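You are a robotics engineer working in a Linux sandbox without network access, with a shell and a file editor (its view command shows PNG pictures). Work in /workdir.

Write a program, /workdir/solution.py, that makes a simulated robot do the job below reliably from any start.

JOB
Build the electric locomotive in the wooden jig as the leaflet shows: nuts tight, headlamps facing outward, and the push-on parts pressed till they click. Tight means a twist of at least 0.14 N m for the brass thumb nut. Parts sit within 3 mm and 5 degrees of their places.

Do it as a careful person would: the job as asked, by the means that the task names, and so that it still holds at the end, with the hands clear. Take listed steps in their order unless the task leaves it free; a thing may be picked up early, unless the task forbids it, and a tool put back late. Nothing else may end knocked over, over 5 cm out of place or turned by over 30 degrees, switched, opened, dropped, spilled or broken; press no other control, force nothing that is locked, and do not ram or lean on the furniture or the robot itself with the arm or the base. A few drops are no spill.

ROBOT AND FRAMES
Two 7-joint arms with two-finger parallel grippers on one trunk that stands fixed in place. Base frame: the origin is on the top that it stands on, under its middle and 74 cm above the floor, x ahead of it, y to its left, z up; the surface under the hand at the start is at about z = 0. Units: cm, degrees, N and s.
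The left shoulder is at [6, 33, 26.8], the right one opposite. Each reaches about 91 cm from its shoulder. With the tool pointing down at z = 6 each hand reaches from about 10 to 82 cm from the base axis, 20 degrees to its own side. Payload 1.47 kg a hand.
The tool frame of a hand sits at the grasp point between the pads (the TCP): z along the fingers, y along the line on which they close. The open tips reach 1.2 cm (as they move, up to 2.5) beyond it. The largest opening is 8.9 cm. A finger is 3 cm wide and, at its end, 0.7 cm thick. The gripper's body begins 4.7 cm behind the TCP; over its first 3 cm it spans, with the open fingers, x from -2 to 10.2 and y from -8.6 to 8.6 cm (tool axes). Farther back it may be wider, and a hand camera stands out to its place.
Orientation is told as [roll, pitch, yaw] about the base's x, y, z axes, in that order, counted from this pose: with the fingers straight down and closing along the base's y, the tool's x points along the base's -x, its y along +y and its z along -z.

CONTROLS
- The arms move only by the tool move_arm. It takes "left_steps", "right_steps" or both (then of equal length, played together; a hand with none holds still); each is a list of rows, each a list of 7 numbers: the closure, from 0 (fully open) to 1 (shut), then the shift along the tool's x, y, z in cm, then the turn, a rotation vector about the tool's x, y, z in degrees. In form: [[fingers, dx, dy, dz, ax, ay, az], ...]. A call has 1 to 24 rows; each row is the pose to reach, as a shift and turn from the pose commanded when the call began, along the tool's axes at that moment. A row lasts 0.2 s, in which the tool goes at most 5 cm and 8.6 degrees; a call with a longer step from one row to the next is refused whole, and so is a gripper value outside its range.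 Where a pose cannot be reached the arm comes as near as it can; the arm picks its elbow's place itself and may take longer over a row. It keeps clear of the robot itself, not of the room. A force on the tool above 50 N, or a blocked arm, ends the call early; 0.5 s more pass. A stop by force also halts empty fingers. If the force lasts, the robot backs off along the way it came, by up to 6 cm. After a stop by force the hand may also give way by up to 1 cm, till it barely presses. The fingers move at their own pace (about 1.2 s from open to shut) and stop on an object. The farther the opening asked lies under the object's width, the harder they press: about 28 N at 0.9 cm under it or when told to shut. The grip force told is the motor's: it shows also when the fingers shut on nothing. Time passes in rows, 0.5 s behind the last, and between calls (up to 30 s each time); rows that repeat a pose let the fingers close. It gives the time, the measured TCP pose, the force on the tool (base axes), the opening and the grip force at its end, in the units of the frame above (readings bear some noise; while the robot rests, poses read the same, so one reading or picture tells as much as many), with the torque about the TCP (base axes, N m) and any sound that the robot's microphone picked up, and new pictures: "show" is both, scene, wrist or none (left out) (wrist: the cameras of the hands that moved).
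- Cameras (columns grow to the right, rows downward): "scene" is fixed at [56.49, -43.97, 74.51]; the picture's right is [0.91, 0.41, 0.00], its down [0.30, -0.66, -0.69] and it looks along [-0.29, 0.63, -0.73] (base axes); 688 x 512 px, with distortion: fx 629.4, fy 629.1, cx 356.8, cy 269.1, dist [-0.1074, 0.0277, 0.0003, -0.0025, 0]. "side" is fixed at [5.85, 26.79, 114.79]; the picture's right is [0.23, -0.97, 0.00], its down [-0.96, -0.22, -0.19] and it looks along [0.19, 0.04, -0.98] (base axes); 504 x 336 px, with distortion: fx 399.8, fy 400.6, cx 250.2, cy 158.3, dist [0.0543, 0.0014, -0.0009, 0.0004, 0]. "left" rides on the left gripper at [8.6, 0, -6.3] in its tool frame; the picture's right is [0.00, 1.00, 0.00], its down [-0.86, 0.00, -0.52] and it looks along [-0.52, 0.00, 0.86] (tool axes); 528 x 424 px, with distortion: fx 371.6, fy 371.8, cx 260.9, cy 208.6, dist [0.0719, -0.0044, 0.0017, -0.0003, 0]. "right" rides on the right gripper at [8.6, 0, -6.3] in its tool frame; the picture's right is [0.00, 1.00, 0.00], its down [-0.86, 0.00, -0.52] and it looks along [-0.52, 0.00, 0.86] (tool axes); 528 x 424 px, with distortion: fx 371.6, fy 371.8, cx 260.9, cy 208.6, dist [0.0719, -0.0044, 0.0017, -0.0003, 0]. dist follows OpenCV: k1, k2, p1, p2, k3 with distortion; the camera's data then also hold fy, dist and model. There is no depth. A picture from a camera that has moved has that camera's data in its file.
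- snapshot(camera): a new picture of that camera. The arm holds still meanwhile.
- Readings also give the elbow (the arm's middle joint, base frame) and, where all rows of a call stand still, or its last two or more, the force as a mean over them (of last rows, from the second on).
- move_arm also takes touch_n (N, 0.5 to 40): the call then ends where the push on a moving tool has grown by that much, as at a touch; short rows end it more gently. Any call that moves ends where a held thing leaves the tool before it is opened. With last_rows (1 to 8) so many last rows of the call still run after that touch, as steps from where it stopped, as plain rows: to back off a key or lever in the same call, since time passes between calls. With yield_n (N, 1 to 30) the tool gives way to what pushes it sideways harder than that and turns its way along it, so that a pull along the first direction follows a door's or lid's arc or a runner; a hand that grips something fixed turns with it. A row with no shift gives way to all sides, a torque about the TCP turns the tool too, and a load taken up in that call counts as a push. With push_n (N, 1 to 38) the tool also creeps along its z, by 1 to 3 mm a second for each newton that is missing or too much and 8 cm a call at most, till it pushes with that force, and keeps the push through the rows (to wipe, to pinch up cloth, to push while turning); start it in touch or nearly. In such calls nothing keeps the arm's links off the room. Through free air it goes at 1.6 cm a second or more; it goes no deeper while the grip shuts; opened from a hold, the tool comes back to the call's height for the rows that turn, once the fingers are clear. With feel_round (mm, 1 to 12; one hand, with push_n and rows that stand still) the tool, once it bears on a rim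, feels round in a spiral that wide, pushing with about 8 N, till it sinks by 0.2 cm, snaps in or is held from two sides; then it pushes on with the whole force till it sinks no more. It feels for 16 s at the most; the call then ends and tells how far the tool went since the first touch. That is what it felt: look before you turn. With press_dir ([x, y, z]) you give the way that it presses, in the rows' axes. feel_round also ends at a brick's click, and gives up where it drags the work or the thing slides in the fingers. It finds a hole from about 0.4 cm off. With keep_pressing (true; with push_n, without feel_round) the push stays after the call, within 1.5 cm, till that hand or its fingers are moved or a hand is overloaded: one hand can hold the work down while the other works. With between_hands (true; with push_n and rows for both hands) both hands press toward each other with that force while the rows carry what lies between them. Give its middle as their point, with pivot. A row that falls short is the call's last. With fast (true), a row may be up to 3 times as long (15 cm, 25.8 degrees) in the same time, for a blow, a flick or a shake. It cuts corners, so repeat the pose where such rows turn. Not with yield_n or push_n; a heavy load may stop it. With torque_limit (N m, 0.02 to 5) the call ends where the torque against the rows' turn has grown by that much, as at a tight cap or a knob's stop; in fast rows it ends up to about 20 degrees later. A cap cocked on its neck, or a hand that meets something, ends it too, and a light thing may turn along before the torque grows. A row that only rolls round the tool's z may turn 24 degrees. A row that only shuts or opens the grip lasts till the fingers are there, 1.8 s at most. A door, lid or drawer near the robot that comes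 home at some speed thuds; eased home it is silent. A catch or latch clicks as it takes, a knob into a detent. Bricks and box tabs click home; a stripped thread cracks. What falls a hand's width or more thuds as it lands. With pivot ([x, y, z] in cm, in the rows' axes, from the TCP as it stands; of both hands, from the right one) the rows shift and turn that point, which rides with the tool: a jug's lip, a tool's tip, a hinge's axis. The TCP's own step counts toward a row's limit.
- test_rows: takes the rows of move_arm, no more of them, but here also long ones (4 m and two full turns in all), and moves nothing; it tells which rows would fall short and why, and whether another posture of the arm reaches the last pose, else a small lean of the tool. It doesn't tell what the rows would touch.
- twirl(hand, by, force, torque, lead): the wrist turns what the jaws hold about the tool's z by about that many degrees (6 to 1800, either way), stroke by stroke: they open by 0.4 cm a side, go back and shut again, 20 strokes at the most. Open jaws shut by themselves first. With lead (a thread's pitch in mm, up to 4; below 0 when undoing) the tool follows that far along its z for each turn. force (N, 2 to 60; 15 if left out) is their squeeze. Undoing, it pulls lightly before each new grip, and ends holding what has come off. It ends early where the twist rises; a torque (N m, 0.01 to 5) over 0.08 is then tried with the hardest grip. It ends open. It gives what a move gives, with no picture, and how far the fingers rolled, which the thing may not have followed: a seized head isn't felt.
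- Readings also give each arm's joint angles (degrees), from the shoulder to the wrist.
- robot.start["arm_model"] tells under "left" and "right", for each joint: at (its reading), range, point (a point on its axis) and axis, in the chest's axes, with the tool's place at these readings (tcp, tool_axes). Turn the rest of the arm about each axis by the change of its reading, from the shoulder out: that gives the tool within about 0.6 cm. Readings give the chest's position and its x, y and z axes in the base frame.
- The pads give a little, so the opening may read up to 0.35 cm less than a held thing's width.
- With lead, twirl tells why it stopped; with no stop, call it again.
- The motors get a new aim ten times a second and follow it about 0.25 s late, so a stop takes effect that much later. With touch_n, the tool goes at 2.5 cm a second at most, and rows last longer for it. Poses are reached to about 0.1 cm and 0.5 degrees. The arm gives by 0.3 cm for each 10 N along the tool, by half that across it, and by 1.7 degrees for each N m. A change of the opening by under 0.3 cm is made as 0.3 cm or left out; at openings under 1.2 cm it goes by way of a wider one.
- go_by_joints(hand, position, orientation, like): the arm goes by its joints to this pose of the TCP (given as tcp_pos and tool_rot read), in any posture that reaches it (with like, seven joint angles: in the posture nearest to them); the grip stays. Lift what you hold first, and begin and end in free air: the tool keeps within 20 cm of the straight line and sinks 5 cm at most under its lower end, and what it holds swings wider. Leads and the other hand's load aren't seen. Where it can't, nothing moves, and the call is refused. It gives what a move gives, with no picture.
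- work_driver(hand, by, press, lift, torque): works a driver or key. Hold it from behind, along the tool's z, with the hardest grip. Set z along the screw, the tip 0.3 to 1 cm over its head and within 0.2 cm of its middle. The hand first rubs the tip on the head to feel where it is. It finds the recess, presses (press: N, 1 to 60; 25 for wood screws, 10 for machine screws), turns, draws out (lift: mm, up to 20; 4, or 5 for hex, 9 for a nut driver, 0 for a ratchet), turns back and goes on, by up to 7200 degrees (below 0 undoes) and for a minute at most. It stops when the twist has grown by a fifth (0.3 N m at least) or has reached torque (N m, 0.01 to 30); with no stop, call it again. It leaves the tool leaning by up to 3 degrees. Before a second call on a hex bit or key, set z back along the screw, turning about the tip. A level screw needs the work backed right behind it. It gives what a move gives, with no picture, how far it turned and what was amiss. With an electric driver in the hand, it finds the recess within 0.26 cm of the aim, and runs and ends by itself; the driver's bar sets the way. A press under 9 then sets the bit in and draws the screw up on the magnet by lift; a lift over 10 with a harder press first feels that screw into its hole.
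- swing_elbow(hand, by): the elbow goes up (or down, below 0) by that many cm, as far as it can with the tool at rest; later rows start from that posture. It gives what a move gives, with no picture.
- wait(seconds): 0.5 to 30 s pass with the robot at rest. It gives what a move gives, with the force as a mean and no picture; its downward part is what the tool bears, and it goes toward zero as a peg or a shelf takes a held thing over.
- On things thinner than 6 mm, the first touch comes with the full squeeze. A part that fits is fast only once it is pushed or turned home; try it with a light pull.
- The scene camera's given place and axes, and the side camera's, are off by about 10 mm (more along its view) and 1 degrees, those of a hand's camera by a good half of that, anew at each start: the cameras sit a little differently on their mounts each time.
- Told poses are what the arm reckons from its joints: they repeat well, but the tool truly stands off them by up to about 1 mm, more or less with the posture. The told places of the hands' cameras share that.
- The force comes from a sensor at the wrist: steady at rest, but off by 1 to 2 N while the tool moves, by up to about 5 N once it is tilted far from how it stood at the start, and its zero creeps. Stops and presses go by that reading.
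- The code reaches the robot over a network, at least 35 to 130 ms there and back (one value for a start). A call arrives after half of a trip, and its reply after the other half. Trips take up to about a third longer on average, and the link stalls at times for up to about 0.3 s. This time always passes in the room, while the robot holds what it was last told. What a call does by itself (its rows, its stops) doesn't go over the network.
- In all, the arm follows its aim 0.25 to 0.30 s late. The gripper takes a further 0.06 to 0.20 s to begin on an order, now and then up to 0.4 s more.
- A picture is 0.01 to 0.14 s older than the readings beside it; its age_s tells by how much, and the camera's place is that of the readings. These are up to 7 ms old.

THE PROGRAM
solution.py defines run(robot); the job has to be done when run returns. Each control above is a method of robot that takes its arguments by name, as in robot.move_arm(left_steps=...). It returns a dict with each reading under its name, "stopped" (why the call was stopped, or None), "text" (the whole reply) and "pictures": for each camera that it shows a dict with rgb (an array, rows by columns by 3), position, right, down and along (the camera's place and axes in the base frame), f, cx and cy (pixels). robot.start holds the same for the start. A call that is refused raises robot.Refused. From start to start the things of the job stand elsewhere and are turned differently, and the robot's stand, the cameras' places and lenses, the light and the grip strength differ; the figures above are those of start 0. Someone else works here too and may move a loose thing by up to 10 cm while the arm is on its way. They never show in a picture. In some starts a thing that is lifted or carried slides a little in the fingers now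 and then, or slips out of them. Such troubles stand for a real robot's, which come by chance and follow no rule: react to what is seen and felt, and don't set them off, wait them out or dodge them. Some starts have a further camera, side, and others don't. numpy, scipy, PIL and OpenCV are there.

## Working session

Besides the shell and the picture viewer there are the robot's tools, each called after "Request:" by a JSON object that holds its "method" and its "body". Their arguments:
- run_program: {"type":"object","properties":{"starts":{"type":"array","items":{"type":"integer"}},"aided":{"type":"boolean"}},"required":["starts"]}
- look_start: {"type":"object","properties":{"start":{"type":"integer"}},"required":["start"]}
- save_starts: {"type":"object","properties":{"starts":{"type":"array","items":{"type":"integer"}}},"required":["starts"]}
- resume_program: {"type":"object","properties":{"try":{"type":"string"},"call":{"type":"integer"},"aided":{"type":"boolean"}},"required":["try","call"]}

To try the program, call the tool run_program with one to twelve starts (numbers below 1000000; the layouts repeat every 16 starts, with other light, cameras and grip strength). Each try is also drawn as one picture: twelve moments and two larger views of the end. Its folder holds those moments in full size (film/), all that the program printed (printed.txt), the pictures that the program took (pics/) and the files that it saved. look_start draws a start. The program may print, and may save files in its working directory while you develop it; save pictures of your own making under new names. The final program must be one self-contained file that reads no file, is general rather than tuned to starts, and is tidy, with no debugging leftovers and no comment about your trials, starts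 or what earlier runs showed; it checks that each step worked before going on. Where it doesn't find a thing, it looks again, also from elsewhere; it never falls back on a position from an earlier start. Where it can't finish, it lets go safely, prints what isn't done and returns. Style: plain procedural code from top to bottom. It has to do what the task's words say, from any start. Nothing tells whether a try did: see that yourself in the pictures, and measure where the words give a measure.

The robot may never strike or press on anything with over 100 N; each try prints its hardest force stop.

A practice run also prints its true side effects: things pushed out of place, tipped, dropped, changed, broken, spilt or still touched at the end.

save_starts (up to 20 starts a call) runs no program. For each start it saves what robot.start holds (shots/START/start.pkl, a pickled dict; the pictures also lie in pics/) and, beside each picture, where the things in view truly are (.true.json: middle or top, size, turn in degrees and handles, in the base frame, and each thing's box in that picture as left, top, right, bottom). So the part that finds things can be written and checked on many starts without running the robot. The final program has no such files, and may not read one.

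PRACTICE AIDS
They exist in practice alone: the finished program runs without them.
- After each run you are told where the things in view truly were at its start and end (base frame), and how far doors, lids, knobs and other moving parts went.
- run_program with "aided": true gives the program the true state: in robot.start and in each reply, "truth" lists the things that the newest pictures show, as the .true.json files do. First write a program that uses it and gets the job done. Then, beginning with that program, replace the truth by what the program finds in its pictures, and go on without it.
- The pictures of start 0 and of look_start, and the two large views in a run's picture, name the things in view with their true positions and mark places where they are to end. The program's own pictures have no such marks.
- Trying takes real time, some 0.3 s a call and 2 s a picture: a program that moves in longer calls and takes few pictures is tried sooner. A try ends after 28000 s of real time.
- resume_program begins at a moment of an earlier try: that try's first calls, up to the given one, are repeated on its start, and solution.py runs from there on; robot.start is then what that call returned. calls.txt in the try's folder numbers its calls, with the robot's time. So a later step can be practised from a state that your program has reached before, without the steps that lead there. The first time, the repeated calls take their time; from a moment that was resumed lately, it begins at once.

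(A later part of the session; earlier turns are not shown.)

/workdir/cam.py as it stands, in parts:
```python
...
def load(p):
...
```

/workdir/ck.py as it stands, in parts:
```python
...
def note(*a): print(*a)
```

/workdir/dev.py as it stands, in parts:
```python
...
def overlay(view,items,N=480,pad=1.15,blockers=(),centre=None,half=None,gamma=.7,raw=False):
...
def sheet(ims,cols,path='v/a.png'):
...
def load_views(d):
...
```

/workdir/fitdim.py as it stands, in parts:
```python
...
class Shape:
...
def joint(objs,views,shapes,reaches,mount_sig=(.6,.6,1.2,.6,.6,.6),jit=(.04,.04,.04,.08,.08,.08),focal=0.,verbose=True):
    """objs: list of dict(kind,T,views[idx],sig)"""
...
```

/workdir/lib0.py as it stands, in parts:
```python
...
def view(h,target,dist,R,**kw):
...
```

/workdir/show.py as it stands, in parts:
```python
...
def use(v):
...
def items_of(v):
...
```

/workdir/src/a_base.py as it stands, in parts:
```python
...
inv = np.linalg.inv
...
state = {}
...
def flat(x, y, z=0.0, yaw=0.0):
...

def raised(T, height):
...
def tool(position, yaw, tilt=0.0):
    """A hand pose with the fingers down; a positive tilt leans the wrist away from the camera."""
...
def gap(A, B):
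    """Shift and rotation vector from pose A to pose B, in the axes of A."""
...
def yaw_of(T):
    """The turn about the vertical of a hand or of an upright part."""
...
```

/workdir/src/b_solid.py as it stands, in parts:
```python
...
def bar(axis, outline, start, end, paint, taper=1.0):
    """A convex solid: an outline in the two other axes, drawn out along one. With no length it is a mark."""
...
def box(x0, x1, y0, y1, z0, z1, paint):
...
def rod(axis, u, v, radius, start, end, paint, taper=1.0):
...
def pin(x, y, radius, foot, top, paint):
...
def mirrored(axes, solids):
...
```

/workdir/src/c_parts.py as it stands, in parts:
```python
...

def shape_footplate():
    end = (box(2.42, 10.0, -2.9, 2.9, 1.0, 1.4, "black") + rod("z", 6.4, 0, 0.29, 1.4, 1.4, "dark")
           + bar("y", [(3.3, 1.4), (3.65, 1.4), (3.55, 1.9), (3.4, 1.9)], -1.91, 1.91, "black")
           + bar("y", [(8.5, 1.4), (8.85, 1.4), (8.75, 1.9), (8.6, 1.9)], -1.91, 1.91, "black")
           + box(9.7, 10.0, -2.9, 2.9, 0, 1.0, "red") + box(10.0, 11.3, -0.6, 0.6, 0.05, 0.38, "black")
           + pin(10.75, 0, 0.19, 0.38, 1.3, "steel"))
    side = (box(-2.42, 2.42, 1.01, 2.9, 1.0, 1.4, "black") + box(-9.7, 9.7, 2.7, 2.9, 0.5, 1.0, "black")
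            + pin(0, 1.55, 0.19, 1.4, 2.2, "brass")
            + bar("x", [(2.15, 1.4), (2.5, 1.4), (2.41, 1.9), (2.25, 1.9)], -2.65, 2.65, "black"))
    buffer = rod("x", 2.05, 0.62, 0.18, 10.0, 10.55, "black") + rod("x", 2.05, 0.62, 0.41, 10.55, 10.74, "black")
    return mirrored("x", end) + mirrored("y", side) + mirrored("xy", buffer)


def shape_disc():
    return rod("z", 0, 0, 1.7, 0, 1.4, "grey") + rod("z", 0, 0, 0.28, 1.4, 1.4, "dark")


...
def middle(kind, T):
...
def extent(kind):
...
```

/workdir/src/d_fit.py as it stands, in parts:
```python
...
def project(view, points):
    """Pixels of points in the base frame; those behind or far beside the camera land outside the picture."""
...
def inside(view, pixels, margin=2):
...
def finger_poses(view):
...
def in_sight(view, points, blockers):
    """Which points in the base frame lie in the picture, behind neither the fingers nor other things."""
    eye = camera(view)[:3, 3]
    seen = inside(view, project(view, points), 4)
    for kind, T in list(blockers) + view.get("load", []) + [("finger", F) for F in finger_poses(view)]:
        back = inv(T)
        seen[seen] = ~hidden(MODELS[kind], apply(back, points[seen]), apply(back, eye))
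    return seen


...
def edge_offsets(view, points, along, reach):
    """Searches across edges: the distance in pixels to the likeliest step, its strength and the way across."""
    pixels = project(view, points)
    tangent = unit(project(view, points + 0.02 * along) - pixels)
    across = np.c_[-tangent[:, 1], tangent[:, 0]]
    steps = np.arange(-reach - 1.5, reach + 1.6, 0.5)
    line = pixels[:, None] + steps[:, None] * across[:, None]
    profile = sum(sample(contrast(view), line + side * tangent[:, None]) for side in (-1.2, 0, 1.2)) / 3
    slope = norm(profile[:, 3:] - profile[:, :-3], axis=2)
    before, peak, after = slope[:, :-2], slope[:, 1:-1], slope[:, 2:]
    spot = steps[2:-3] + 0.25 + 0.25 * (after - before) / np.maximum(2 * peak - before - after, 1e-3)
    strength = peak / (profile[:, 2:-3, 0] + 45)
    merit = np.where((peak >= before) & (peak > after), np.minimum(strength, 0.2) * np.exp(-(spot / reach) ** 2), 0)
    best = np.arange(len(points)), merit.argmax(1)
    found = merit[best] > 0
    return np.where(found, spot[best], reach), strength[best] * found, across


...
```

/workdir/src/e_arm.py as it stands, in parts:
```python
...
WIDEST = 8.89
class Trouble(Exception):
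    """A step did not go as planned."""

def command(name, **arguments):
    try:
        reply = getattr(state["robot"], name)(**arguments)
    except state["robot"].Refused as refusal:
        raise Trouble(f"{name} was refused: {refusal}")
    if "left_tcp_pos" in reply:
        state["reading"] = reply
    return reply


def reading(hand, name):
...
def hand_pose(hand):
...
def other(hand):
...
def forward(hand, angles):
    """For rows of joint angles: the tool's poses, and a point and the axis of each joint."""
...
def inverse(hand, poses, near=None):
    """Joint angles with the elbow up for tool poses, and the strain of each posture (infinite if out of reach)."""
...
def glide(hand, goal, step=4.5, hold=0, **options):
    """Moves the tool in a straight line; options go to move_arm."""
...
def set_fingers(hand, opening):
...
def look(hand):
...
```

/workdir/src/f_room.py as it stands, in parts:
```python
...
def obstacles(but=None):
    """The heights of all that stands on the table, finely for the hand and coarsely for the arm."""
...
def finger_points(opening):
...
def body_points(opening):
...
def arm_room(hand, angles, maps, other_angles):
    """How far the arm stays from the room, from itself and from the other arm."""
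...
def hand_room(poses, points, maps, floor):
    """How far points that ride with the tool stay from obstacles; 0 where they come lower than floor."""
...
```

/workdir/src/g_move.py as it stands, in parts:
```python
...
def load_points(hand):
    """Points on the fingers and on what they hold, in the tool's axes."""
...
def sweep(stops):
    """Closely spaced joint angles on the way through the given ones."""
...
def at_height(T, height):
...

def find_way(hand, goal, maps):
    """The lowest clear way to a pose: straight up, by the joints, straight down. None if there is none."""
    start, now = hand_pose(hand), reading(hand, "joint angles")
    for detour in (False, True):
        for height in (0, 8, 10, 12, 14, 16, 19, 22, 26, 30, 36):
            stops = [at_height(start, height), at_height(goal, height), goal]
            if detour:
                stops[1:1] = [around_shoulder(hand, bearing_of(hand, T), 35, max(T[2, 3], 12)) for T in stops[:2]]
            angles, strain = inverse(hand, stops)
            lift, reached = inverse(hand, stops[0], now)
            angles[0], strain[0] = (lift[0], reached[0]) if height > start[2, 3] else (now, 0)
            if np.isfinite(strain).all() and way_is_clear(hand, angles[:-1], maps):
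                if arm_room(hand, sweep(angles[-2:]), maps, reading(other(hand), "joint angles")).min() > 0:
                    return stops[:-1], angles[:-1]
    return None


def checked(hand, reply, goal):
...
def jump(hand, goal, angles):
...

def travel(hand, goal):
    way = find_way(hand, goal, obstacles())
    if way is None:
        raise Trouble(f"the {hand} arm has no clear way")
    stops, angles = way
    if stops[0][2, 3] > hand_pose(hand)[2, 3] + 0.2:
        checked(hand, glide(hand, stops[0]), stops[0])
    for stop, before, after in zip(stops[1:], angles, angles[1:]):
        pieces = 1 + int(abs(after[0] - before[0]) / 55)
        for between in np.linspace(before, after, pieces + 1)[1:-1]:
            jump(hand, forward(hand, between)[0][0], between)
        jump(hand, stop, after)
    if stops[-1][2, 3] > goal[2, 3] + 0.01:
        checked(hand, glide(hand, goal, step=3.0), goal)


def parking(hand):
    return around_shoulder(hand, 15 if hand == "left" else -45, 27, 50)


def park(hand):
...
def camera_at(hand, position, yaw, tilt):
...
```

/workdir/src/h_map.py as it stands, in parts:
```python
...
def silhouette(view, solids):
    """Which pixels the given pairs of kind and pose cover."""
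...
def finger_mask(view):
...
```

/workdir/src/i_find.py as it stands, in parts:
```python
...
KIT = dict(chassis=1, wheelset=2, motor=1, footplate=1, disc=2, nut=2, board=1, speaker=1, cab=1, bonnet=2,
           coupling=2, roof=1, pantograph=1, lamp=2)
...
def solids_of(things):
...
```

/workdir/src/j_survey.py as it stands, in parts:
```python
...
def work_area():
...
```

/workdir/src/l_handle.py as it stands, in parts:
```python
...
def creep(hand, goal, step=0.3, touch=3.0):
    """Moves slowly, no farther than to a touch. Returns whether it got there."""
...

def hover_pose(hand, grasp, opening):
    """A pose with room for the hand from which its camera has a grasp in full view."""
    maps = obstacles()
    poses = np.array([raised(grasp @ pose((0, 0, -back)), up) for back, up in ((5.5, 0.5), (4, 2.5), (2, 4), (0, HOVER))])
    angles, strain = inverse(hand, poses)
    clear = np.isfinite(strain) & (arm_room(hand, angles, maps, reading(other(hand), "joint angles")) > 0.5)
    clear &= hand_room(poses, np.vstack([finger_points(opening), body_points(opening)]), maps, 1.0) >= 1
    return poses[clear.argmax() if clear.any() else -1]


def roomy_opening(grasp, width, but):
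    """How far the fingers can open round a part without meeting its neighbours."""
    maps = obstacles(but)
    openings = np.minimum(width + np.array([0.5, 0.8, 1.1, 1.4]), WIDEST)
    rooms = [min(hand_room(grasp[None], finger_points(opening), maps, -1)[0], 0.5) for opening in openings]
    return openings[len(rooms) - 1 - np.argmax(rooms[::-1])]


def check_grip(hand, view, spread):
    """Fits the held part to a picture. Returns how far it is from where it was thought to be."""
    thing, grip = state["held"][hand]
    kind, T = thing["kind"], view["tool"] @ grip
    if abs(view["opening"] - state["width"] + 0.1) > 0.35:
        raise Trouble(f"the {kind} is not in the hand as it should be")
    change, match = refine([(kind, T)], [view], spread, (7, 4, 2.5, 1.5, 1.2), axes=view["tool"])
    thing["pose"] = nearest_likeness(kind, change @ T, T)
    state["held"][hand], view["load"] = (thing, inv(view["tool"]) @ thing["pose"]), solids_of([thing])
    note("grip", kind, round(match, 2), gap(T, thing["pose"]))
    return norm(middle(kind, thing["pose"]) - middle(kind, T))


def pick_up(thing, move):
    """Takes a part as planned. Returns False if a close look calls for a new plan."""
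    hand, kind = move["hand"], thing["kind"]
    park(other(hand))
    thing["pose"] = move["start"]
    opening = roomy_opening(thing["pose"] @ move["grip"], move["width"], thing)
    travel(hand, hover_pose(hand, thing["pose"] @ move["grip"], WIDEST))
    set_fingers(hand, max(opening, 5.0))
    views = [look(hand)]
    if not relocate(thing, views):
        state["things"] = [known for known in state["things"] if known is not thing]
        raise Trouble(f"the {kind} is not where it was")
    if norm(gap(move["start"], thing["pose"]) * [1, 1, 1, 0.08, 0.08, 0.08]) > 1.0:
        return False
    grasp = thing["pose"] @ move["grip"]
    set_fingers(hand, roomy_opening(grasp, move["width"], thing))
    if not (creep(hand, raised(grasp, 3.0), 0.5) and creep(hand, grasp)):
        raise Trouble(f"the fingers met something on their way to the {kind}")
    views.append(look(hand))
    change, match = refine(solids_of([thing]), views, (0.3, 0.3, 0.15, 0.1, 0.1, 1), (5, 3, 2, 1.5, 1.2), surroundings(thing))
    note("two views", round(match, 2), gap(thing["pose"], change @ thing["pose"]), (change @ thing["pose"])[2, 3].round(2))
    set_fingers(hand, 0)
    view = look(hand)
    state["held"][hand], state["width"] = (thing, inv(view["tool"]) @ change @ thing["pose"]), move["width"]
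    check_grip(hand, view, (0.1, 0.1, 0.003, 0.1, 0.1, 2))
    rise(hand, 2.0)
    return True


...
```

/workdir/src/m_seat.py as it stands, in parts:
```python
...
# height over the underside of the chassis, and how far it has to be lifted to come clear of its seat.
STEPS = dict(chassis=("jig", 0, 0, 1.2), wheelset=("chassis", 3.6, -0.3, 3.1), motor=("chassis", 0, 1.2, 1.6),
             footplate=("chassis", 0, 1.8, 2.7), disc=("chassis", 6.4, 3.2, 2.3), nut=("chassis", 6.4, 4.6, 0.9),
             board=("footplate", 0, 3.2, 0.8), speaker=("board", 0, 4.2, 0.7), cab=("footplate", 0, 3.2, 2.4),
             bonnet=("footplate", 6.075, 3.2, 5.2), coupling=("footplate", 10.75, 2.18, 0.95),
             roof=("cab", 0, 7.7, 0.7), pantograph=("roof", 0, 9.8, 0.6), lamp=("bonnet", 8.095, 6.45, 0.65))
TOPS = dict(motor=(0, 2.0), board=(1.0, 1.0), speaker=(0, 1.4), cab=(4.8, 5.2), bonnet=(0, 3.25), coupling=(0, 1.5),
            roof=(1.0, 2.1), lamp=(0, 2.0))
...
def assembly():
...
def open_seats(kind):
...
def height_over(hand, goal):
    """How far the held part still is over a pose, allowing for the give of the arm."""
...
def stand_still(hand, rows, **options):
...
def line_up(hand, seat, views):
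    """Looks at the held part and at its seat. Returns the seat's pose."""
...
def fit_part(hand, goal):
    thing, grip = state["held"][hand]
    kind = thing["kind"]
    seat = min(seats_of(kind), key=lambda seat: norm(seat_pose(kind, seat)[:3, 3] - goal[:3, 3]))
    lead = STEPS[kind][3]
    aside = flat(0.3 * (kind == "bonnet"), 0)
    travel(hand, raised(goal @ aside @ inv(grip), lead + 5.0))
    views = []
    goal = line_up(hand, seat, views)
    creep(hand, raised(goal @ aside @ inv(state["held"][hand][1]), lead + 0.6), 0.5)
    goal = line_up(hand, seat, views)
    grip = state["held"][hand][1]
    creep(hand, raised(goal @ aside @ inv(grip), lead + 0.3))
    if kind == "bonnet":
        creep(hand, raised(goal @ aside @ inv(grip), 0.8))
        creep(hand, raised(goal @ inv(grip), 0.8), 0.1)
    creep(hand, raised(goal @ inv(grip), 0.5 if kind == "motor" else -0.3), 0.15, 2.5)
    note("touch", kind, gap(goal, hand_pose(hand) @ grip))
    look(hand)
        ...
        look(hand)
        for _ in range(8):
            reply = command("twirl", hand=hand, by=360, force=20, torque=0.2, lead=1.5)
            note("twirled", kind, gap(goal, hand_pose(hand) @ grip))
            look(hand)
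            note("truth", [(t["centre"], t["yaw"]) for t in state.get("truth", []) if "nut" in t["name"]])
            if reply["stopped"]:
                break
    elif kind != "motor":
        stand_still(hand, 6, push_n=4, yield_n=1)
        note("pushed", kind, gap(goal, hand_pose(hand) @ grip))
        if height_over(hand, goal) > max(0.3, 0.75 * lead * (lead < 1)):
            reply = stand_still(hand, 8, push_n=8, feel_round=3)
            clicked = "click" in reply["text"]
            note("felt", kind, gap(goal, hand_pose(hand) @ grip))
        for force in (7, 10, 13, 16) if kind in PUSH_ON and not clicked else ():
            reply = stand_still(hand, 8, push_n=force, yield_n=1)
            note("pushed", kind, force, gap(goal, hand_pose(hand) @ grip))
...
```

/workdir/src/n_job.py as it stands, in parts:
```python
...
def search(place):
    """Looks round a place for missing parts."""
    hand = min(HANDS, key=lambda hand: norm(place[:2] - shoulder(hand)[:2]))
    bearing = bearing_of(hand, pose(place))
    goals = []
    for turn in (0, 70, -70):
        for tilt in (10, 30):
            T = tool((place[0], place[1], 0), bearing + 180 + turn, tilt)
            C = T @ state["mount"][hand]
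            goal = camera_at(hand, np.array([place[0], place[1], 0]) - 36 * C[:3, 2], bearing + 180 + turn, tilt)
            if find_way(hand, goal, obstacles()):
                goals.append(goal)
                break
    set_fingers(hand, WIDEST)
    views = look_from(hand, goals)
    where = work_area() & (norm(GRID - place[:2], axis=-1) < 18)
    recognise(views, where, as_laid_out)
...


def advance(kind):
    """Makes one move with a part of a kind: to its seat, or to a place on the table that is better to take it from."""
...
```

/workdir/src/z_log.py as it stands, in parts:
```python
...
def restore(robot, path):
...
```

View /workdir/v/a.png

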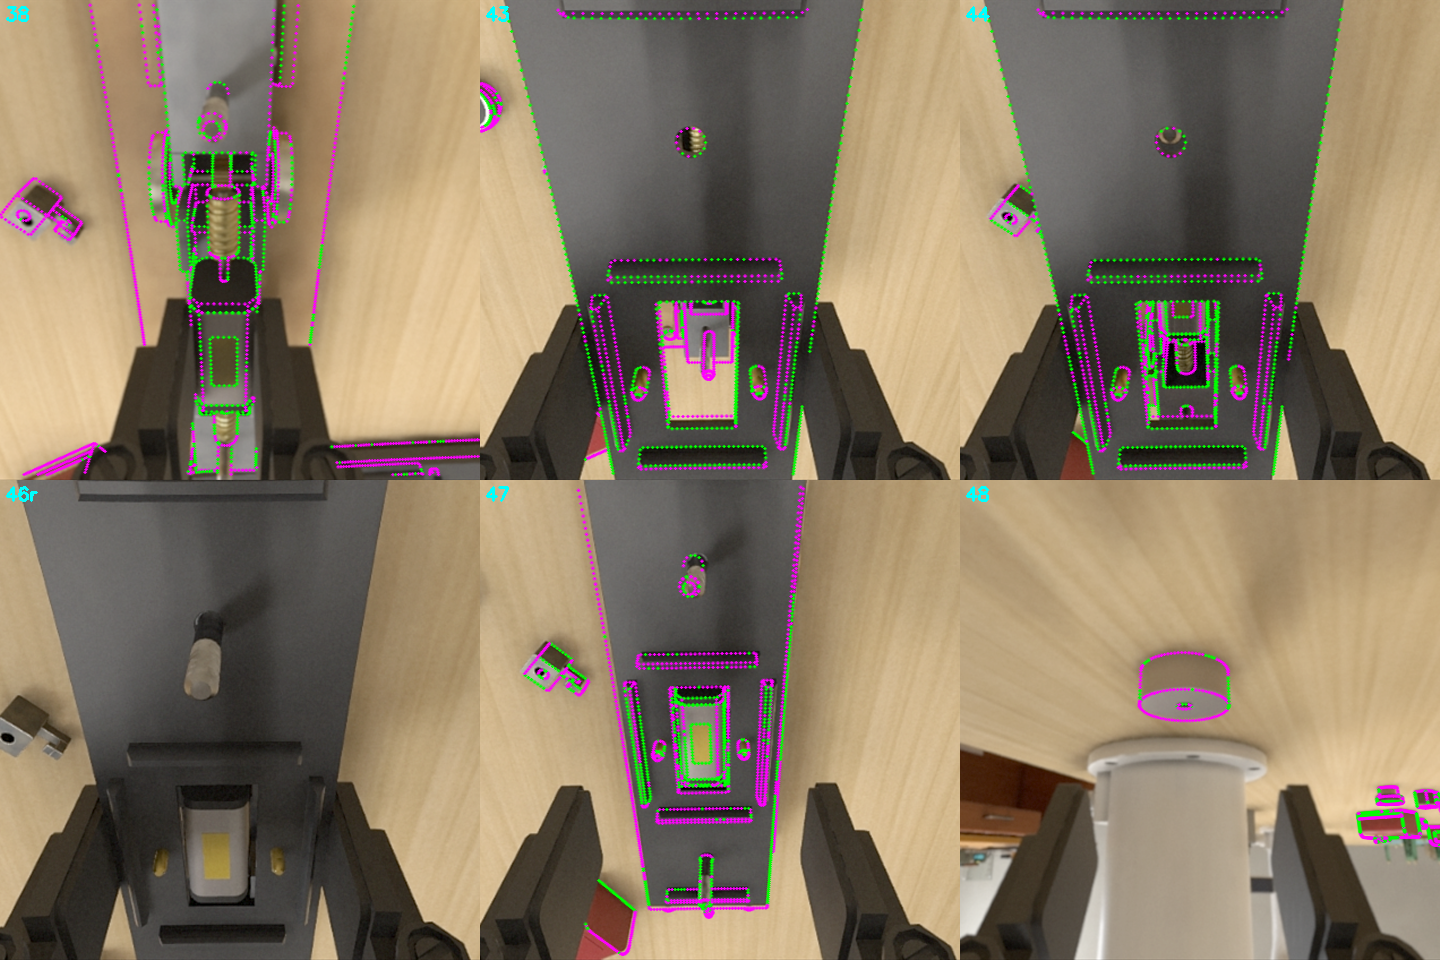

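```bash
cd /workdir; tail -3 runs/015_start12/calls.txt; ls runs/015_start12; python - <<'E'
exec(open('dev.py').read())
seen={}
for f in sorted(glob.glob('shots/*/pics/*.true.json')):
    for t in json.load(open(f))['things']: seen[t['name']]=(t['size'],t.get('foot_top_z'),t['centre'][2])
for k,v in seen.items(): print(k,v)
V=load_views('015_start12'); print([(t['name'],t['centre'],t['foot_top_z']) for t in V[-2]['truth']])
for k in KIT: print(k,extent(k))
E
```

```text
239 375.4 s snapshot
240 380.6 s move_arm
241 382.7 s go_by_joints
calls.txt
ck_0153_motor.pkl.gz
ck_0196_footplate.pkl.gz
ck_0232_disc.pkl.gz
film
film.png
log.txt
pics
printed.txt
solution.py
views.pkl
cast chassis block ([16.8, 2.4, 5.5], [0.0, 5.5], 2.8)
red driving wheelset ([2.9, 3.9, 2.9], [-0.3, 3.1], 1.4)
twin-worm motor ([9.0, 1.7, 2.0], [0.0, 2.0], 1.0)
black footplate ([22.6, 5.8, 2.2], [0.0, 2.3], 1.1)
round ballast disc ([3.4, 3.4, 1.4], [0.0, 1.4], 0.7)
locomotive cab ([5.9, 5.6, 5.2], [0.0, 5.2], 2.6)
red bonnet ([6.2, 4.4, 3.9], [0.0, 3.9], 2.0)
hook coupling ([2.4, 1.2, 1.5], [0.0, 1.5], 0.8)
brass thumb nut ([2.2, 2.2, 1.1], [0.0, 1.1], 0.6)
green decoder board ([2.6, 4.1, 1.7], [0.0, 1.7], 0.9)
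small loudspeaker ([2.2, 2.2, 1.4], [0.0, 1.4], 0.7)
grey cab roof ([6.6, 5.8, 2.7], [0.0, 2.8], 1.4)
[('cast chassis block', [32.0, 12.0, 5.4], [2.6, 8.1]), ('red driving wheelset', [31.9, 15.6, 3.7], [2.0, 5.4]), ('red driving wheelset', [32.0, 8.3, 3.7], [2.0, 5.4]), ('twin-worm motor', [31.9, 12.0, 4.8], [3.8, 5.8]), ('black footplate', [32.0, 12.0, 5.2], [4.1, 6.4]), ('round ballast disc', [59.4, 39.3, 0.7], [0.0, 1.4]), ('round ballast disc', [11.6, 46.9, 0.7], [0.0, 1.4]), ('locomotive cab', [45.6, -22.4, 2.6], [0.0, 5.2]), ('red bonnet', [22.7, -6.7, 2.0], [0.0, 3.9]), ('red bonnet', [34.5, -34.2, 2.0], [0.0, 3.9]), ('hook coupling', [25.1, 12.4, 0.8], [0.0, 1.5]), ('hook coupling', [46.2, 27.6, 0.8], [0.0, 1.5]), ('brass thumb nut', [36.1, 24.8, 0.6], [0.0, 1.1]), ('brass thumb nut', [24.2, 36.9, 0.6], [0.0, 1.1]), ('green decoder board', [38.5, 32.2, 0.9], [0.0, 1.7]), ('small loudspeaker', [21.0, 15.9, 0.7], [0.0, 1.4])]
chassis [16.8  2.4  5.5]
wheelset [2.9 3.8 2.9]
motor [9.  1.7 2. ]
footplate [22.6  5.8  2.2]
disc [3.4 3.4 1.4]
nut [2.2 2.2 1.1]
board [2.6 4.1 1.7]
speaker [2.2 2.2 1.4]
cab [5.9 5.6 5.2]
bonnet [6.2 4.4 3.9]
coupling [2.4 1.2 1.5]
roof [6.6 5.8 2.7]
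pantograph [4.42 3.45 3.26]
lamp [1.52 1.28 2.04]
```

```bash
cd /workdir; cat fitdim.py
```

```text
from dev import *
import scipy.sparse as sp
SRC=open('src/c_parts.py').read()
class Shape:
    def __init__(s,kind,fixed=()):
        s.kind=kind; s.node=[n for n in ast.parse(SRC).body if isinstance(n,ast.FunctionDef) and n.name=='shape_'+kind][0]
        s.consts=[c for c in ast.walk(s.node) if isinstance(c,ast.Constant) and isinstance(c.value,float) and c.value>0.01]
        s.keys=sorted({c.value for c in s.consts}); s.idx=[s.keys.index(c.value) for c in s.consts]
        s.val=np.array(s.keys); s.sig=np.array([1e-4 if k in fixed or fixed=='all' else .25 for k in s.keys]); s.rebuild()
    def solids(s,val):
        for c,i in zip(s.consts,s.idx): c.value=float(val[i])
        g=dict(globals()); exec(compile(ast.Module([s.node],[]),'x','exec'),g); return g['shape_'+s.kind]()
    def rebuild(s):
        so=s.solids(s.val); m=MODELS[s.kind]=build_model(so); C=np.vstack([np.vstack(x[:2]) for x in so]); off=np.cumsum([0]+[2*len(x[0]) for x in so])
        D=np.stack([(np.vstack([np.vstack(x[:2]) for x in s.solids(s.val+1e-4*e)])-C)/1e-4 for e in np.eye(len(s.val))],-1)
        J=np.zeros((len(m['edge']),3,len(s.val)))
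        for i,(p,a,o) in enumerate(zip(m['edge'],m['along'],m['owner'])):
            d=C[off[o]:off[o+1]]-p; t=d@a; r=norm(d-t[:,None]*a,axis=1)
            A=np.argmin(r+(t>0)*9); B=np.argmin(r+(t<=0)*9); f=-t[A]/(t[B]-t[A]); J[i]=D[off[o]+A]*(1-f)+D[off[o]+B]*f
        s.J=J
def joint(objs,views,shapes,reaches,mount_sig=(.6,.6,1.2,.6,.6,.6),jit=(.04,.04,.04,.08,.08,.08),focal=0.,verbose=True):
    """objs: list of dict(kind,T,views[idx],sig)"""
    hands=sorted({v['hand'] for v in views}); n=0; col={}
    def alloc(k,c):
        nonlocal n; col[k]=slice(n,n+c); n+=c
    for h in hands: alloc(h,6); alloc('f'+h,1)
    for i in range(len(objs)): alloc(('o',i),6)
    for i in range(len(views)): alloc(('v',i),6)
    for k,s in shapes.items(): alloc(('s',k),len(s.val))
    sig=np.zeros(n); away=np.zeros(n)
    for h in hands: sig[col[h]]=mount_sig; sig[col['f'+h]]=focal+1e-6; away[col[h]]=gap(state['told mount'][h],state['mount'][h])*(mount_sig[0]>.1)
    for i,o in enumerate(objs): sig[col['o',i]]=o.get('sig',(2,2,.003,.01,.01,10))
    for i,v in enumerate(views): sig[col['v',i]]=jit; v.setdefault('tool0',v['tool'].copy()); away[col['v',i]]=gap(v['tool0'],v['tool'])
    for k,s in shapes.items(): sig[col['s',k]]=s.sig; away[col['s',k]]=s.val-np.array(s.keys)
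    for reach in reaches:
        R=[];O=[];W=[]
        for oi,o in enumerate(objs):
            m=MODELS[o['kind']];T=o['T']
            for vi in o['views']:
                v=views[vi]; T=finger_poses(v)[o['side']] if 'side' in o else T; i=visible_edges(v,m,T,o.get('blockers',()),500)
                if len(i)<6: continue
                P=apply(T,m['edge'][i]); off,st,ac=edge_offsets(v,P,m['along'][i]@T[:3,:3].T,reach)
                A=np.zeros((len(i),n),np.float32); c=-pixel_rates(v,P,ac,camera(v)); A[:,col[v['hand']]]=c; A[:,col['v',vi]]=0 if 'side' in o else -pixel_rates(v,P,ac,v['tool'])
                A[:,col['f'+v['hand']]]=((project(v,P)-v['centre'])*ac).sum(1)[:,None]
                F=np.eye(4); F[:3,3]=T[:3,3]; A[:,col['o',oi]]=pixel_rates(v,P,ac,F)
                if o['kind'] in shapes: A[:,col['s',o['kind']]]=np.einsum('ia,iak->ik',pixel_rates(v,P,ac,T)[:,:3],shapes[o['kind']].J[i])
                R.append(sp.csr_matrix(A));O.append(off);W.append(trust(st)*m['length'][i]/m['length'][i].mean())
        R=sp.vstack(R).astype(float);O=np.concatenate(O);W=np.concatenate(W); K=np.diag(1/sig**2); step=np.zeros(n)
        for sc in (reach,reach/2,reach/3,reach/4):
            w=W/(1+((O-R@step)/max(sc,.5))**2)**2; H=(R.T@R.multiply(w[:,None])).toarray()+K; step=np.linalg.solve(H,R.T@(w*O)-K@away)
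        away+=step
        for h in hands: d=step[col[h]]; state['mount'][h]=state['mount'][h]@pose(d[:3],d[3:]); state['zoom'][h]+=step[col['f'+h]][0]
        for i,o in enumerate(objs): d=step[col['o',i]]; F=np.eye(4);F[:3,3]=o['T'][:3,3]; o['T']=F@pose(d[:3],d[3:])@inv(F)@o['T']
        for i,v in enumerate(views): d=step[col['v',i]]; v['tool']=v['tool']@pose(d[:3],d[3:])
        for k,s in shapes.items(): s.val=s.val+step[col['s',k]]; s.rebuild()
    e=np.sqrt(np.diag(inv(H)))
    if verbose:
        print('match',round(np.mean(W*np.exp(-((O-R@step)/.9)**2)),3),'jitter',np.std([away[col['v',i]] for i in range(len(views))],0).round(3))
        for h in hands: print(h,gap(state['told mount'][h],state['mount'][h]).round(2),e[col[h]].round(2),round(state['zoom'][h],4))
        for k,s in shapes.items(): print(k,' '.join(f'{a}>{b:.2f}'+('?' if c>.04 else '') for a,b,c,g in zip(s.keys,s.val,e[col['s',k]],s.sig) if g>1e-3))
np.set_printoptions(suppress=True,linewidth=200)
```

```bash
cd /workdir; python - <<'E'
p='src/c_parts.py'; s=open(p).read()
a=s.index('def shape_footplate'); b=s.index('def shape_disc')
s=s[:a]+'''def shape_footplate():
    end = (box(2.42, 10.0, -2.9, 2.9, 1.2, 1.6, "black") + rod("z", 6.4, 0, 0.29, 1.6, 1.6, "dark")
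           + bar("y", [(3.3, 1.6), (3.65, 1.6), (3.55, 2.1), (3.4, 2.1)], -1.91, 1.91, "black")
           + bar("y", [(8.5, 1.6), (8.85, 1.6), (8.75, 2.1), (8.6, 2.1)], -1.91, 1.91, "black")
           + box(9.7, 10.0, -2.9, 2.9, 0, 1.2, "red") + box(10.0, 11.3, -0.6, 0.6, 0.05, 0.38, "black")
           + pin(10.75, 0, 0.19, 0.38, 1.3, "steel"))
    side = (box(-2.42, 2.42, 1.01, 2.9, 1.2, 1.6, "black") + box(-9.7, 9.7, 2.7, 2.9, 0.7, 1.2, "black")
            + pin(0, 1.55, 0.19, 1.6, 2.3, "brass")
            + bar("x", [(2.15, 1.6), (2.5, 1.6), (2.41, 2.1), (2.25, 2.1)], -2.65, 2.65, "black"))
    buffer = rod("x", 2.05, 0.62, 0.18, 10.0, 10.55, "black") + rod("x", 2.05, 0.62, 0.41, 10.55, 10.74, "black")
    return mirrored("x", end) + mirrored("y", side) + mirrored("xy", buffer)


'''+s[b:]
open(p,'w').write(s)
E
cat > t.py <<'E'
from fitdim import *
exec(open('show.py').read().split("if __name__")[0].split('\n',1)[1])
V={v['number']:v for v in load_views('015_start12')}; use(V[40]); state['mount']=dict(state['mount'])
get=lambda v,k:[T for kk,T in items_of(v) if kk==k][0]
T=get(V[41],'footplate').copy(); T[2,3]=-.05
vs=[V[40],V[41],V[42]]
objs=[dict(kind='footplate',T=T,views=[0,1],sig=(1,1,.02,.1,.1,3)),dict(kind='footplate',T=T.copy(),views=[2],sig=(1,1,.02,.1,.1,3))]
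sh={'footplate':Shape('footplate',(2.9,))}
joint(objs,vs,sh,(5,4,3,2,1.5,1.5),mount_sig=(.02,)*6,jit=(.01,)*6)
print(objs[0]['T'][:3,3])
sheet([overlay(vs[0],[('footplate',objs[0]['T'])],N=700,centre=(264,212),half=212),overlay(vs[1],[('footplate',objs[0]['T'])],N=700,centre=(264,212),half=212)],2)
E
python t.py
```

```text
match 0.795 jitter [0. 0. 0. 0. 0. 0.]
right [ 0.36 -0.   -0.82  0.    0.35  0.53] [0.02 0.02 0.02 0.02 0.02 0.02] 0.9989
footplate 0.05>0.05? 0.18>0.18? 0.19>0.17 0.29>0.31 0.38>0.38? 0.41>0.41? 0.6>0.60? 0.62>0.62? 0.7>0.70? 1.01>1.01 1.2>1.32 1.3>1.33? 1.55>1.55 1.6>1.62 1.91>1.92 2.05>2.05? 2.1>2.13 2.15>2.21 2.25>2.31 2.3>2.27 2.41>2.41 2.42>2.42 2.5>2.55 2.65>2.60 2.7>2.70? 3.3>3.30 3.4>3.41 3.55>3.41 3.65>3.68 6.4>6.40 8.5>8.55? 8.6>8.55 8.75>8.65 8.85>8.85? 9.7>9.70? 10.0>10.01? 10.55>10.55? 10.74>10.74? 10.75>10.77? 11.3>11.30?
[40.23 -5.12 -0.05]
```

View /workdir/v/a.png

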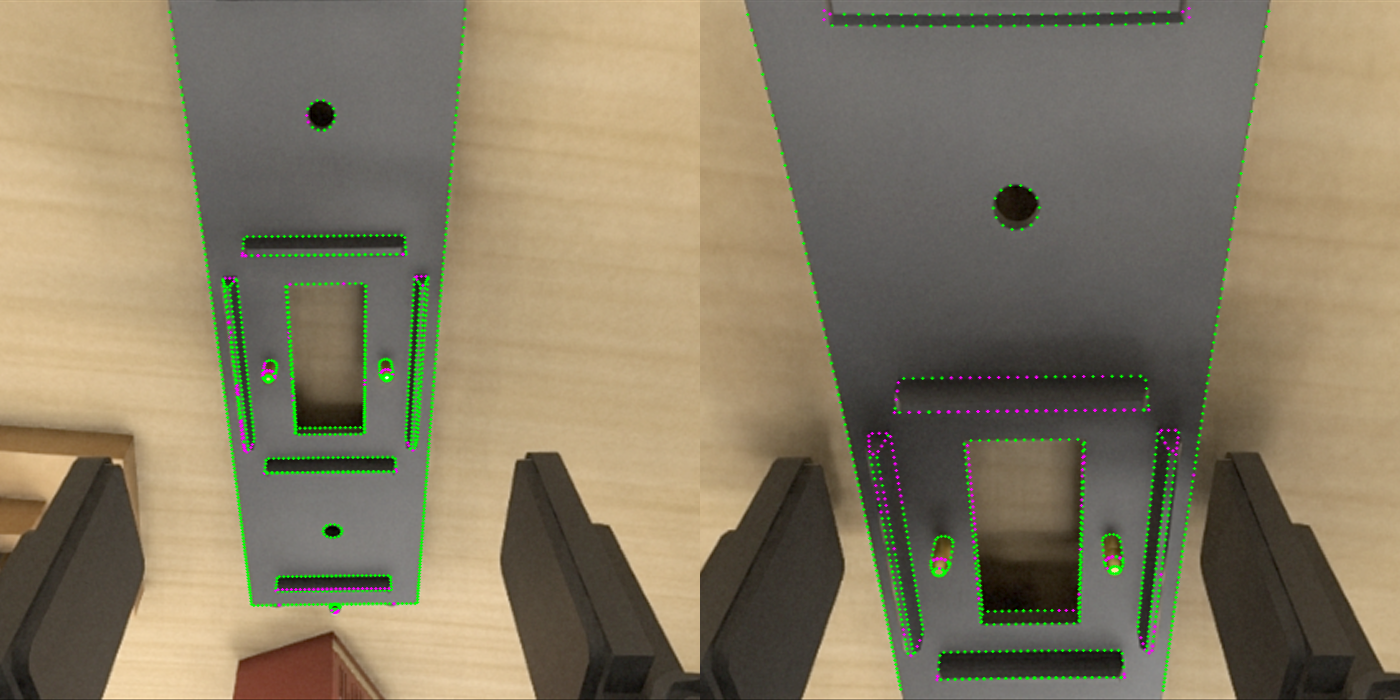

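```bash
cd /workdir; python - <<'E'
p='src/c_parts.py'; s=open(p).read()
a=s.index('def shape_footplate'); b=s.index('def shape_disc')
s=s[:a]+'''def shape_footplate():
    end = (box(2.42, 10.0, -2.9, 2.9, 1.3, 1.6, "black") + rod("z", 6.4, 0, 0.31, 1.6, 1.6, "dark")
           + bar("y", [(3.3, 1.6), (3.66, 1.6), (3.5, 2.11), (3.41, 2.11)], -1.91, 1.91, "black")
           + bar("y", [(8.52, 1.6), (8.85, 1.6), (8.66, 2.11), (8.55, 2.11)], -1.91, 1.91, "black")
           + box(9.7, 10.0, -2.9, 2.9, 0, 1.3, "red") + box(10.0, 11.3, -0.6, 0.6, 0.05, 0.38, "black")
           + pin(10.75, 0, 0.18, 0.38, 1.32, "steel"))
    side = (box(-2.42, 2.42, 1.01, 2.9, 1.3, 1.6, "black") + box(-9.7, 9.7, 2.7, 2.9, 0.7, 1.3, "black")
            + pin(0, 1.55, 0.18, 1.6, 2.25, "brass")
            + bar("x", [(2.2, 1.6), (2.53, 1.6), (2.41, 2.11), (2.3, 2.11)], -2.6, 2.6, "black"))
    buffer = rod("x", 2.05, 0.62, 0.17, 10.0, 10.55, "black") + rod("x", 2.05, 0.62, 0.41, 10.55, 10.74, "black")
    return mirrored("x", end) + mirrored("y", side) + mirrored("xy", buffer)


'''+s[b:]
open(p,'w').write(s)

p='src/d_fit.py'; s=open(p).read()
s=s.replace('''    seen = inside(view, project(view, points), 4)
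    for kind, T in list(blockers) + view.get("load", []) + [("finger", F) for F in finger_poses(view)]:''','''    pixels = project(view, points)
    seen = inside(view, pixels, 4)
    if "screened" in view:
        seen[seen] = view["screened"][tuple(pixels[seen, ::-1].astype(int).T)] == 0
    for kind, T in list(blockers) + [("finger", F) for F in finger_poses(view)]:''')
open(p,'w').write(s)

p='src/g_move.py'; s=open(p).read()
s=s.replace('''def find_way(hand, goal, maps):''','''def find_way(hand, goal, maps, detours=(False, True)):''').replace("for detour in (False, True):","for detour in detours:")
a=s.index('def travel'); b=s.index('def parking')
s=s[:a]+'''def follow(hand, before, after, goal):
    """Goes from one posture to another by the joints; where that is refused, in short straight pieces."""
    try:
        jump(hand, goal, after)
    except Refusal:
        note("REFUSAL FALLBACK")
        for T in list(forward(hand, sweep([before, after])[6:-3:6])[0]) + [goal]:
            checked(hand, glide(hand, T), T)


def travel(hand, goal):
    way = find_way(hand, goal, obstacles())
    if way is None:
        raise Trouble(f"the {hand} arm has no clear way")
    stops, angles = way
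    if stops[0][2, 3] > hand_pose(hand)[2, 3] + 0.2:
        checked(hand, glide(hand, stops[0]), stops[0])
    for stop, before, after in zip(stops[1:], angles, angles[1:]):
        pieces = np.linspace(before, after, 2 + int(abs(after[0] - before[0]) / 55))
        for first, last, T in zip(pieces, pieces[1:], list(forward(hand, pieces)[0][1:-1]) + [stop]):
            follow(hand, first, last, T)
    if stops[-1][2, 3] > goal[2, 3] + 0.01:
        checked(hand, glide(hand, goal, step=3.0), goal)


def with_room(hand, poses):
    """Those of the poses at which the arm, the hand and its load keep well clear of everything."""
    poses, maps = np.array(poses), obstacles()
    angles, strain = inverse(hand, poses)
    clear = np.isfinite(strain) & (arm_room(hand, angles, maps, reading(other(hand), "joint angles")) > 0.5)
    points = np.vstack([load_points(hand), finger_points(WIDEST), body_points(WIDEST)])
    return poses[clear & (hand_room(poses, points, maps, 1.0) >= 1)]


def travel_to_any(hand, poses):
    """Goes to the first of some poses to which there is a way. Returns whether there was one."""
    for goal in with_room(hand, poses)[:4]:
        if find_way(hand, goal, obstacles()):
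            travel(hand, goal)
            return True
    return False


'''+s[b:]
s+='''

def looking_at(hand, point, distance, yaw, tilt):
    along = (tool((0, 0, 0), yaw, tilt) @ state["mount"][hand])[:3, 2]
    return camera_at(hand, point - distance * along, yaw, tilt)
'''
open(p,'w').write(s)

p='src/e_arm.py'; s=open(p).read()
s=s.replace('''def command(name''','''class Refusal(Trouble):
    """The robot would not make a move."""


def command(name''').replace('raise Trouble(f"{name} was refused','raise Refusal(f"{name} was refused')
open(p,'w').write(s)

p='src/l_handle.py'; s=open(p).read()
a=s.index('def hover_pose'); b=s.index('def roomy_opening')
s=s[:a]+'''def viewpoints(hand, thing, grasp):
    """Poses near a grasp from which the camera has a part in full view, the best first."""
    point, near = middle(thing["kind"], thing["pose"]), 16 + 0.5 * extent(thing["kind"]).max()
    tilt = np.degrees(np.arcsin(grasp[2, 0]))
    return [looking_at(hand, point, near + farther, yaw_of(grasp) + turn, max(tilt, least))
            for least in (-5, -15, -25, -45) for turn in (0, 40, -40) for farther in (0, 5, 11)]


'''+s[b:]
s=s.replace('''    travel(hand, hover_pose(hand, thing["pose"] @ move["grip"], WIDEST))
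    set_fingers(hand, max(opening, 5.0))
''','''    if not travel_to_any(hand, viewpoints(hand, thing, thing["pose"] @ move["grip"])):
        raise Trouble(f"the {hand} camera cannot get a view of the {kind}")
    set_fingers(hand, max(opening, 5.0))
''')
s=s.replace('''    if not (creep(hand, raised(grasp, 3.0), 0.5) and creep(hand, grasp)):''','''    travel(hand, raised(grasp, 4.0))
    if not creep(hand, grasp):''')
s=s.replace('''    state["held"][hand], view["load"] = (thing, inv(view["tool"]) @ thing["pose"]), solids_of([thing])
''','''    state["held"][hand] = thing, inv(view["tool"]) @ thing["pose"]
    view["screened"] = cv2.dilate(silhouette(view, solids_of([thing])) | finger_mask(view), np.ones((13, 13), np.uint8))
''')
open(p,'w').write(s)

p='src/m_seat.py'; s=open(p).read()
a=s.index('STEPS = dict'); b=s.index('TOPS =')
s=s[:a]+'''STEPS = dict(chassis=("jig", 0, 0, 1.2), wheelset=("chassis", 3.6, -0.3, 3.1), motor=("chassis", 0, 1.2, 1.6),
             footplate=("chassis", 0, 1.5, 2.7), disc=("chassis", 6.4, 3.1, 2.4), nut=("chassis", 6.4, 4.5, 1.0),
             board=("footplate", 0, 3.1, 0.65), speaker=("board", 0, 4.1, 0.7), cab=("footplate", 0, 3.1, 2.4),
             bonnet=("footplate", 6.075, 3.1, 5.2), coupling=("footplate", 10.75, 1.88, 0.95),
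             roof=("cab", 0, 7.6, 0.7), pantograph=("roof", 0, 9.7, 0.6), lamp=("bonnet", 8.095, 6.35, 0.65))
'''+s[b:]
s=s.replace('''    travel(hand, raised(goal @ aside @ inv(grip), lead + 5.0))
    views = []
    goal = line_up(hand, seat, views)
    creep(hand, raised(goal @ aside @ inv(state["held"][hand][1]), lead + 0.6), 0.5)
''','''    beside = 7.5 if extent(kind).max() > 10 else 3.0
    if not travel_to_any(hand, [raised(goal @ inv(grip), lead + up) @ flat(0, side * beside)
                                for up in (5, 8) for side in (1, -1, 0)]):
        raise Trouble(f"the {hand} arm has no way to the seat of the {kind}")
    views = []
    goal = line_up(hand, seat, views)
    above = raised(goal @ aside @ inv(state["held"][hand][1]), lead + 0.6)
    checked(hand, glide(hand, at_height(above, hand_pose(hand)[2, 3]), 2.0), at_height(above, hand_pose(hand)[2, 3]))
    creep(hand, above, 0.5)
''')
s=s.replace('''    elif kind != "motor":
''','''    elif kind == "motor":
        if height_over(hand, goal) > 0.9:
            stand_still(hand, 8, push_n=5, feel_round=3)
            note("felt", kind, gap(goal, hand_pose(hand) @ grip))
    else:
''').replace("TOPS = dict(motor=(0, 2.0), ","TOPS = dict(")
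open(p,'w').write(s)
p='src/n_job.py'; s=open(p).read()
a=s.index('    goals = []'); b=s.index('    where = work_area()')
s=s[:a]+'''    park(other(hand))
    set_fingers(hand, WIDEST)
    views = []
    for turn in (0, 70, -70):
        if travel_to_any(hand, [looking_at(hand, place * [1, 1, 0], distance, bearing + 180 + turn, tilt)
                                for tilt in (15, 30, 0, -15) for distance in (36, 42)]):
            views.append(look(hand))
'''+s[b:]
open(p,'w').write(s)
E
cp runs/015_start12/ck_0232_disc.pkl.gz ck/a.gz
cat > x_a.py <<'E'
def run(robot):
    try:
        restore(robot, '/workdir/ck/a.gz')
        for t in assembly():
            if t['kind']=='footplate': t['pose']=raised(t['pose'],-.15); t['seat']=raised(t['seat'],-.3)
        for kind in STEPS:
            while open_seats(kind): advance(kind)
    except Exception: note('CRASH', _tb.format_exc()); print('CRASH', _tb.format_exc()[-200:])
E
python build.py x_a.py
```

```text
1853 lines
```

Request:
{"method": "resume_program", "body": {"try": "015_start12", "call": 232, "aided": true}}

```text
start 12: the program ran to its end; ended at 775 s after 186 calls; force stops 0; side effects: none; picture: runs/016_start12/film.png
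truly, at the start (base frame, cm): cast chassis block middle [42.5, 14.0, 2.8], turned 131.0 degrees; red driving wheelset middle [17.7, 29.0, 1.4], turned -80.0 degrees; red driving wheelset middle [23.8, 25.0, 1.4], turned -80.0 degrees; twin-worm motor middle [42.9, 49.6, 1.0], turned 1.0 degrees; black footplate middle [40.2, -5.3, 1.1], turned -173.0 degrees; round ballast disc middle [59.4, 39.3, 0.7], turned 113.0 degrees; round ballast disc middle [11.6, 46.9, 0.7], turned -123.0 degrees; locomotive cab middle [45.6, -22.4, 2.6], turned -130.0 degrees; red bonnet middle [22.7, -6.7, 2.0], turned -148.0 degrees; red bonnet middle [34.5, -34.2, 2.0], turned 108.0 degrees; hook coupling middle [25.1, 12.4, 0.8], turned -44.0 degrees; hook coupling middle [46.2, 27.6, 0.8], turned 5.0 degrees; brass thumb nut middle [36.1, 24.8, 0.6], turned -168.0 degrees; brass thumb nut middle [24.2, 36.9, 0.6], turned -37.0 degrees; green decoder board middle [38.5, 32.2, 0.9], turned -110.0 degrees; small loudspeaker middle [21.0, 15.9, 0.7], turned -83.0 degrees
truly, at the end (base frame, cm): cast chassis block middle [32.0, 12.0, 5.4], turned 90.0 degrees; red driving wheelset middle [32.0, 15.6, 3.7], turned -90.0 degrees; red driving wheelset middle [32.1, 8.4, 3.7], turned -90.0 degrees; twin-worm motor middle [32.0, 12.0, 4.8], turned 90.0 degrees; black footplate middle [32.0, 12.0, 5.2], turned -89.0 degrees; round ballast disc middle [32.0, 18.4, 6.4], turned 9.0 degrees; round ballast disc middle [32.0, 5.6, 6.4], turned 45.0 degrees; locomotive cab middle [45.6, -22.4, 2.6], turned -130.0 degrees; red bonnet middle [22.7, -6.7, 2.0], turned -148.0 degrees; red bonnet middle [34.5, -34.2, 2.0], turned 108.0 degrees; hook coupling middle [25.1, 12.4, 0.8], turned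 -44.0 degrees; hook coupling middle [46.2, 27.6, 0.8], turned 5.0 degrees; brass thumb nut middle [32.0, 18.4, 7.6], turned -164.0 degrees; brass thumb nut middle [29.2, 38.3, 0.6], turned -51.0 degrees; green decoder board middle [38.5, 32.2, 0.9], turned -110.0 degrees; small loudspeaker middle [21.0, 15.9, 0.7], turned -83.0 degrees
CRASH ^^^^^^^^^^^^^^^^^^^^^
  File "solution.py", line 1528, in check_grip
    raise Trouble(f"the {kind} is not in the hand as it should be")
<run_path>.Trouble: the nut is not in the hand as it should be
```

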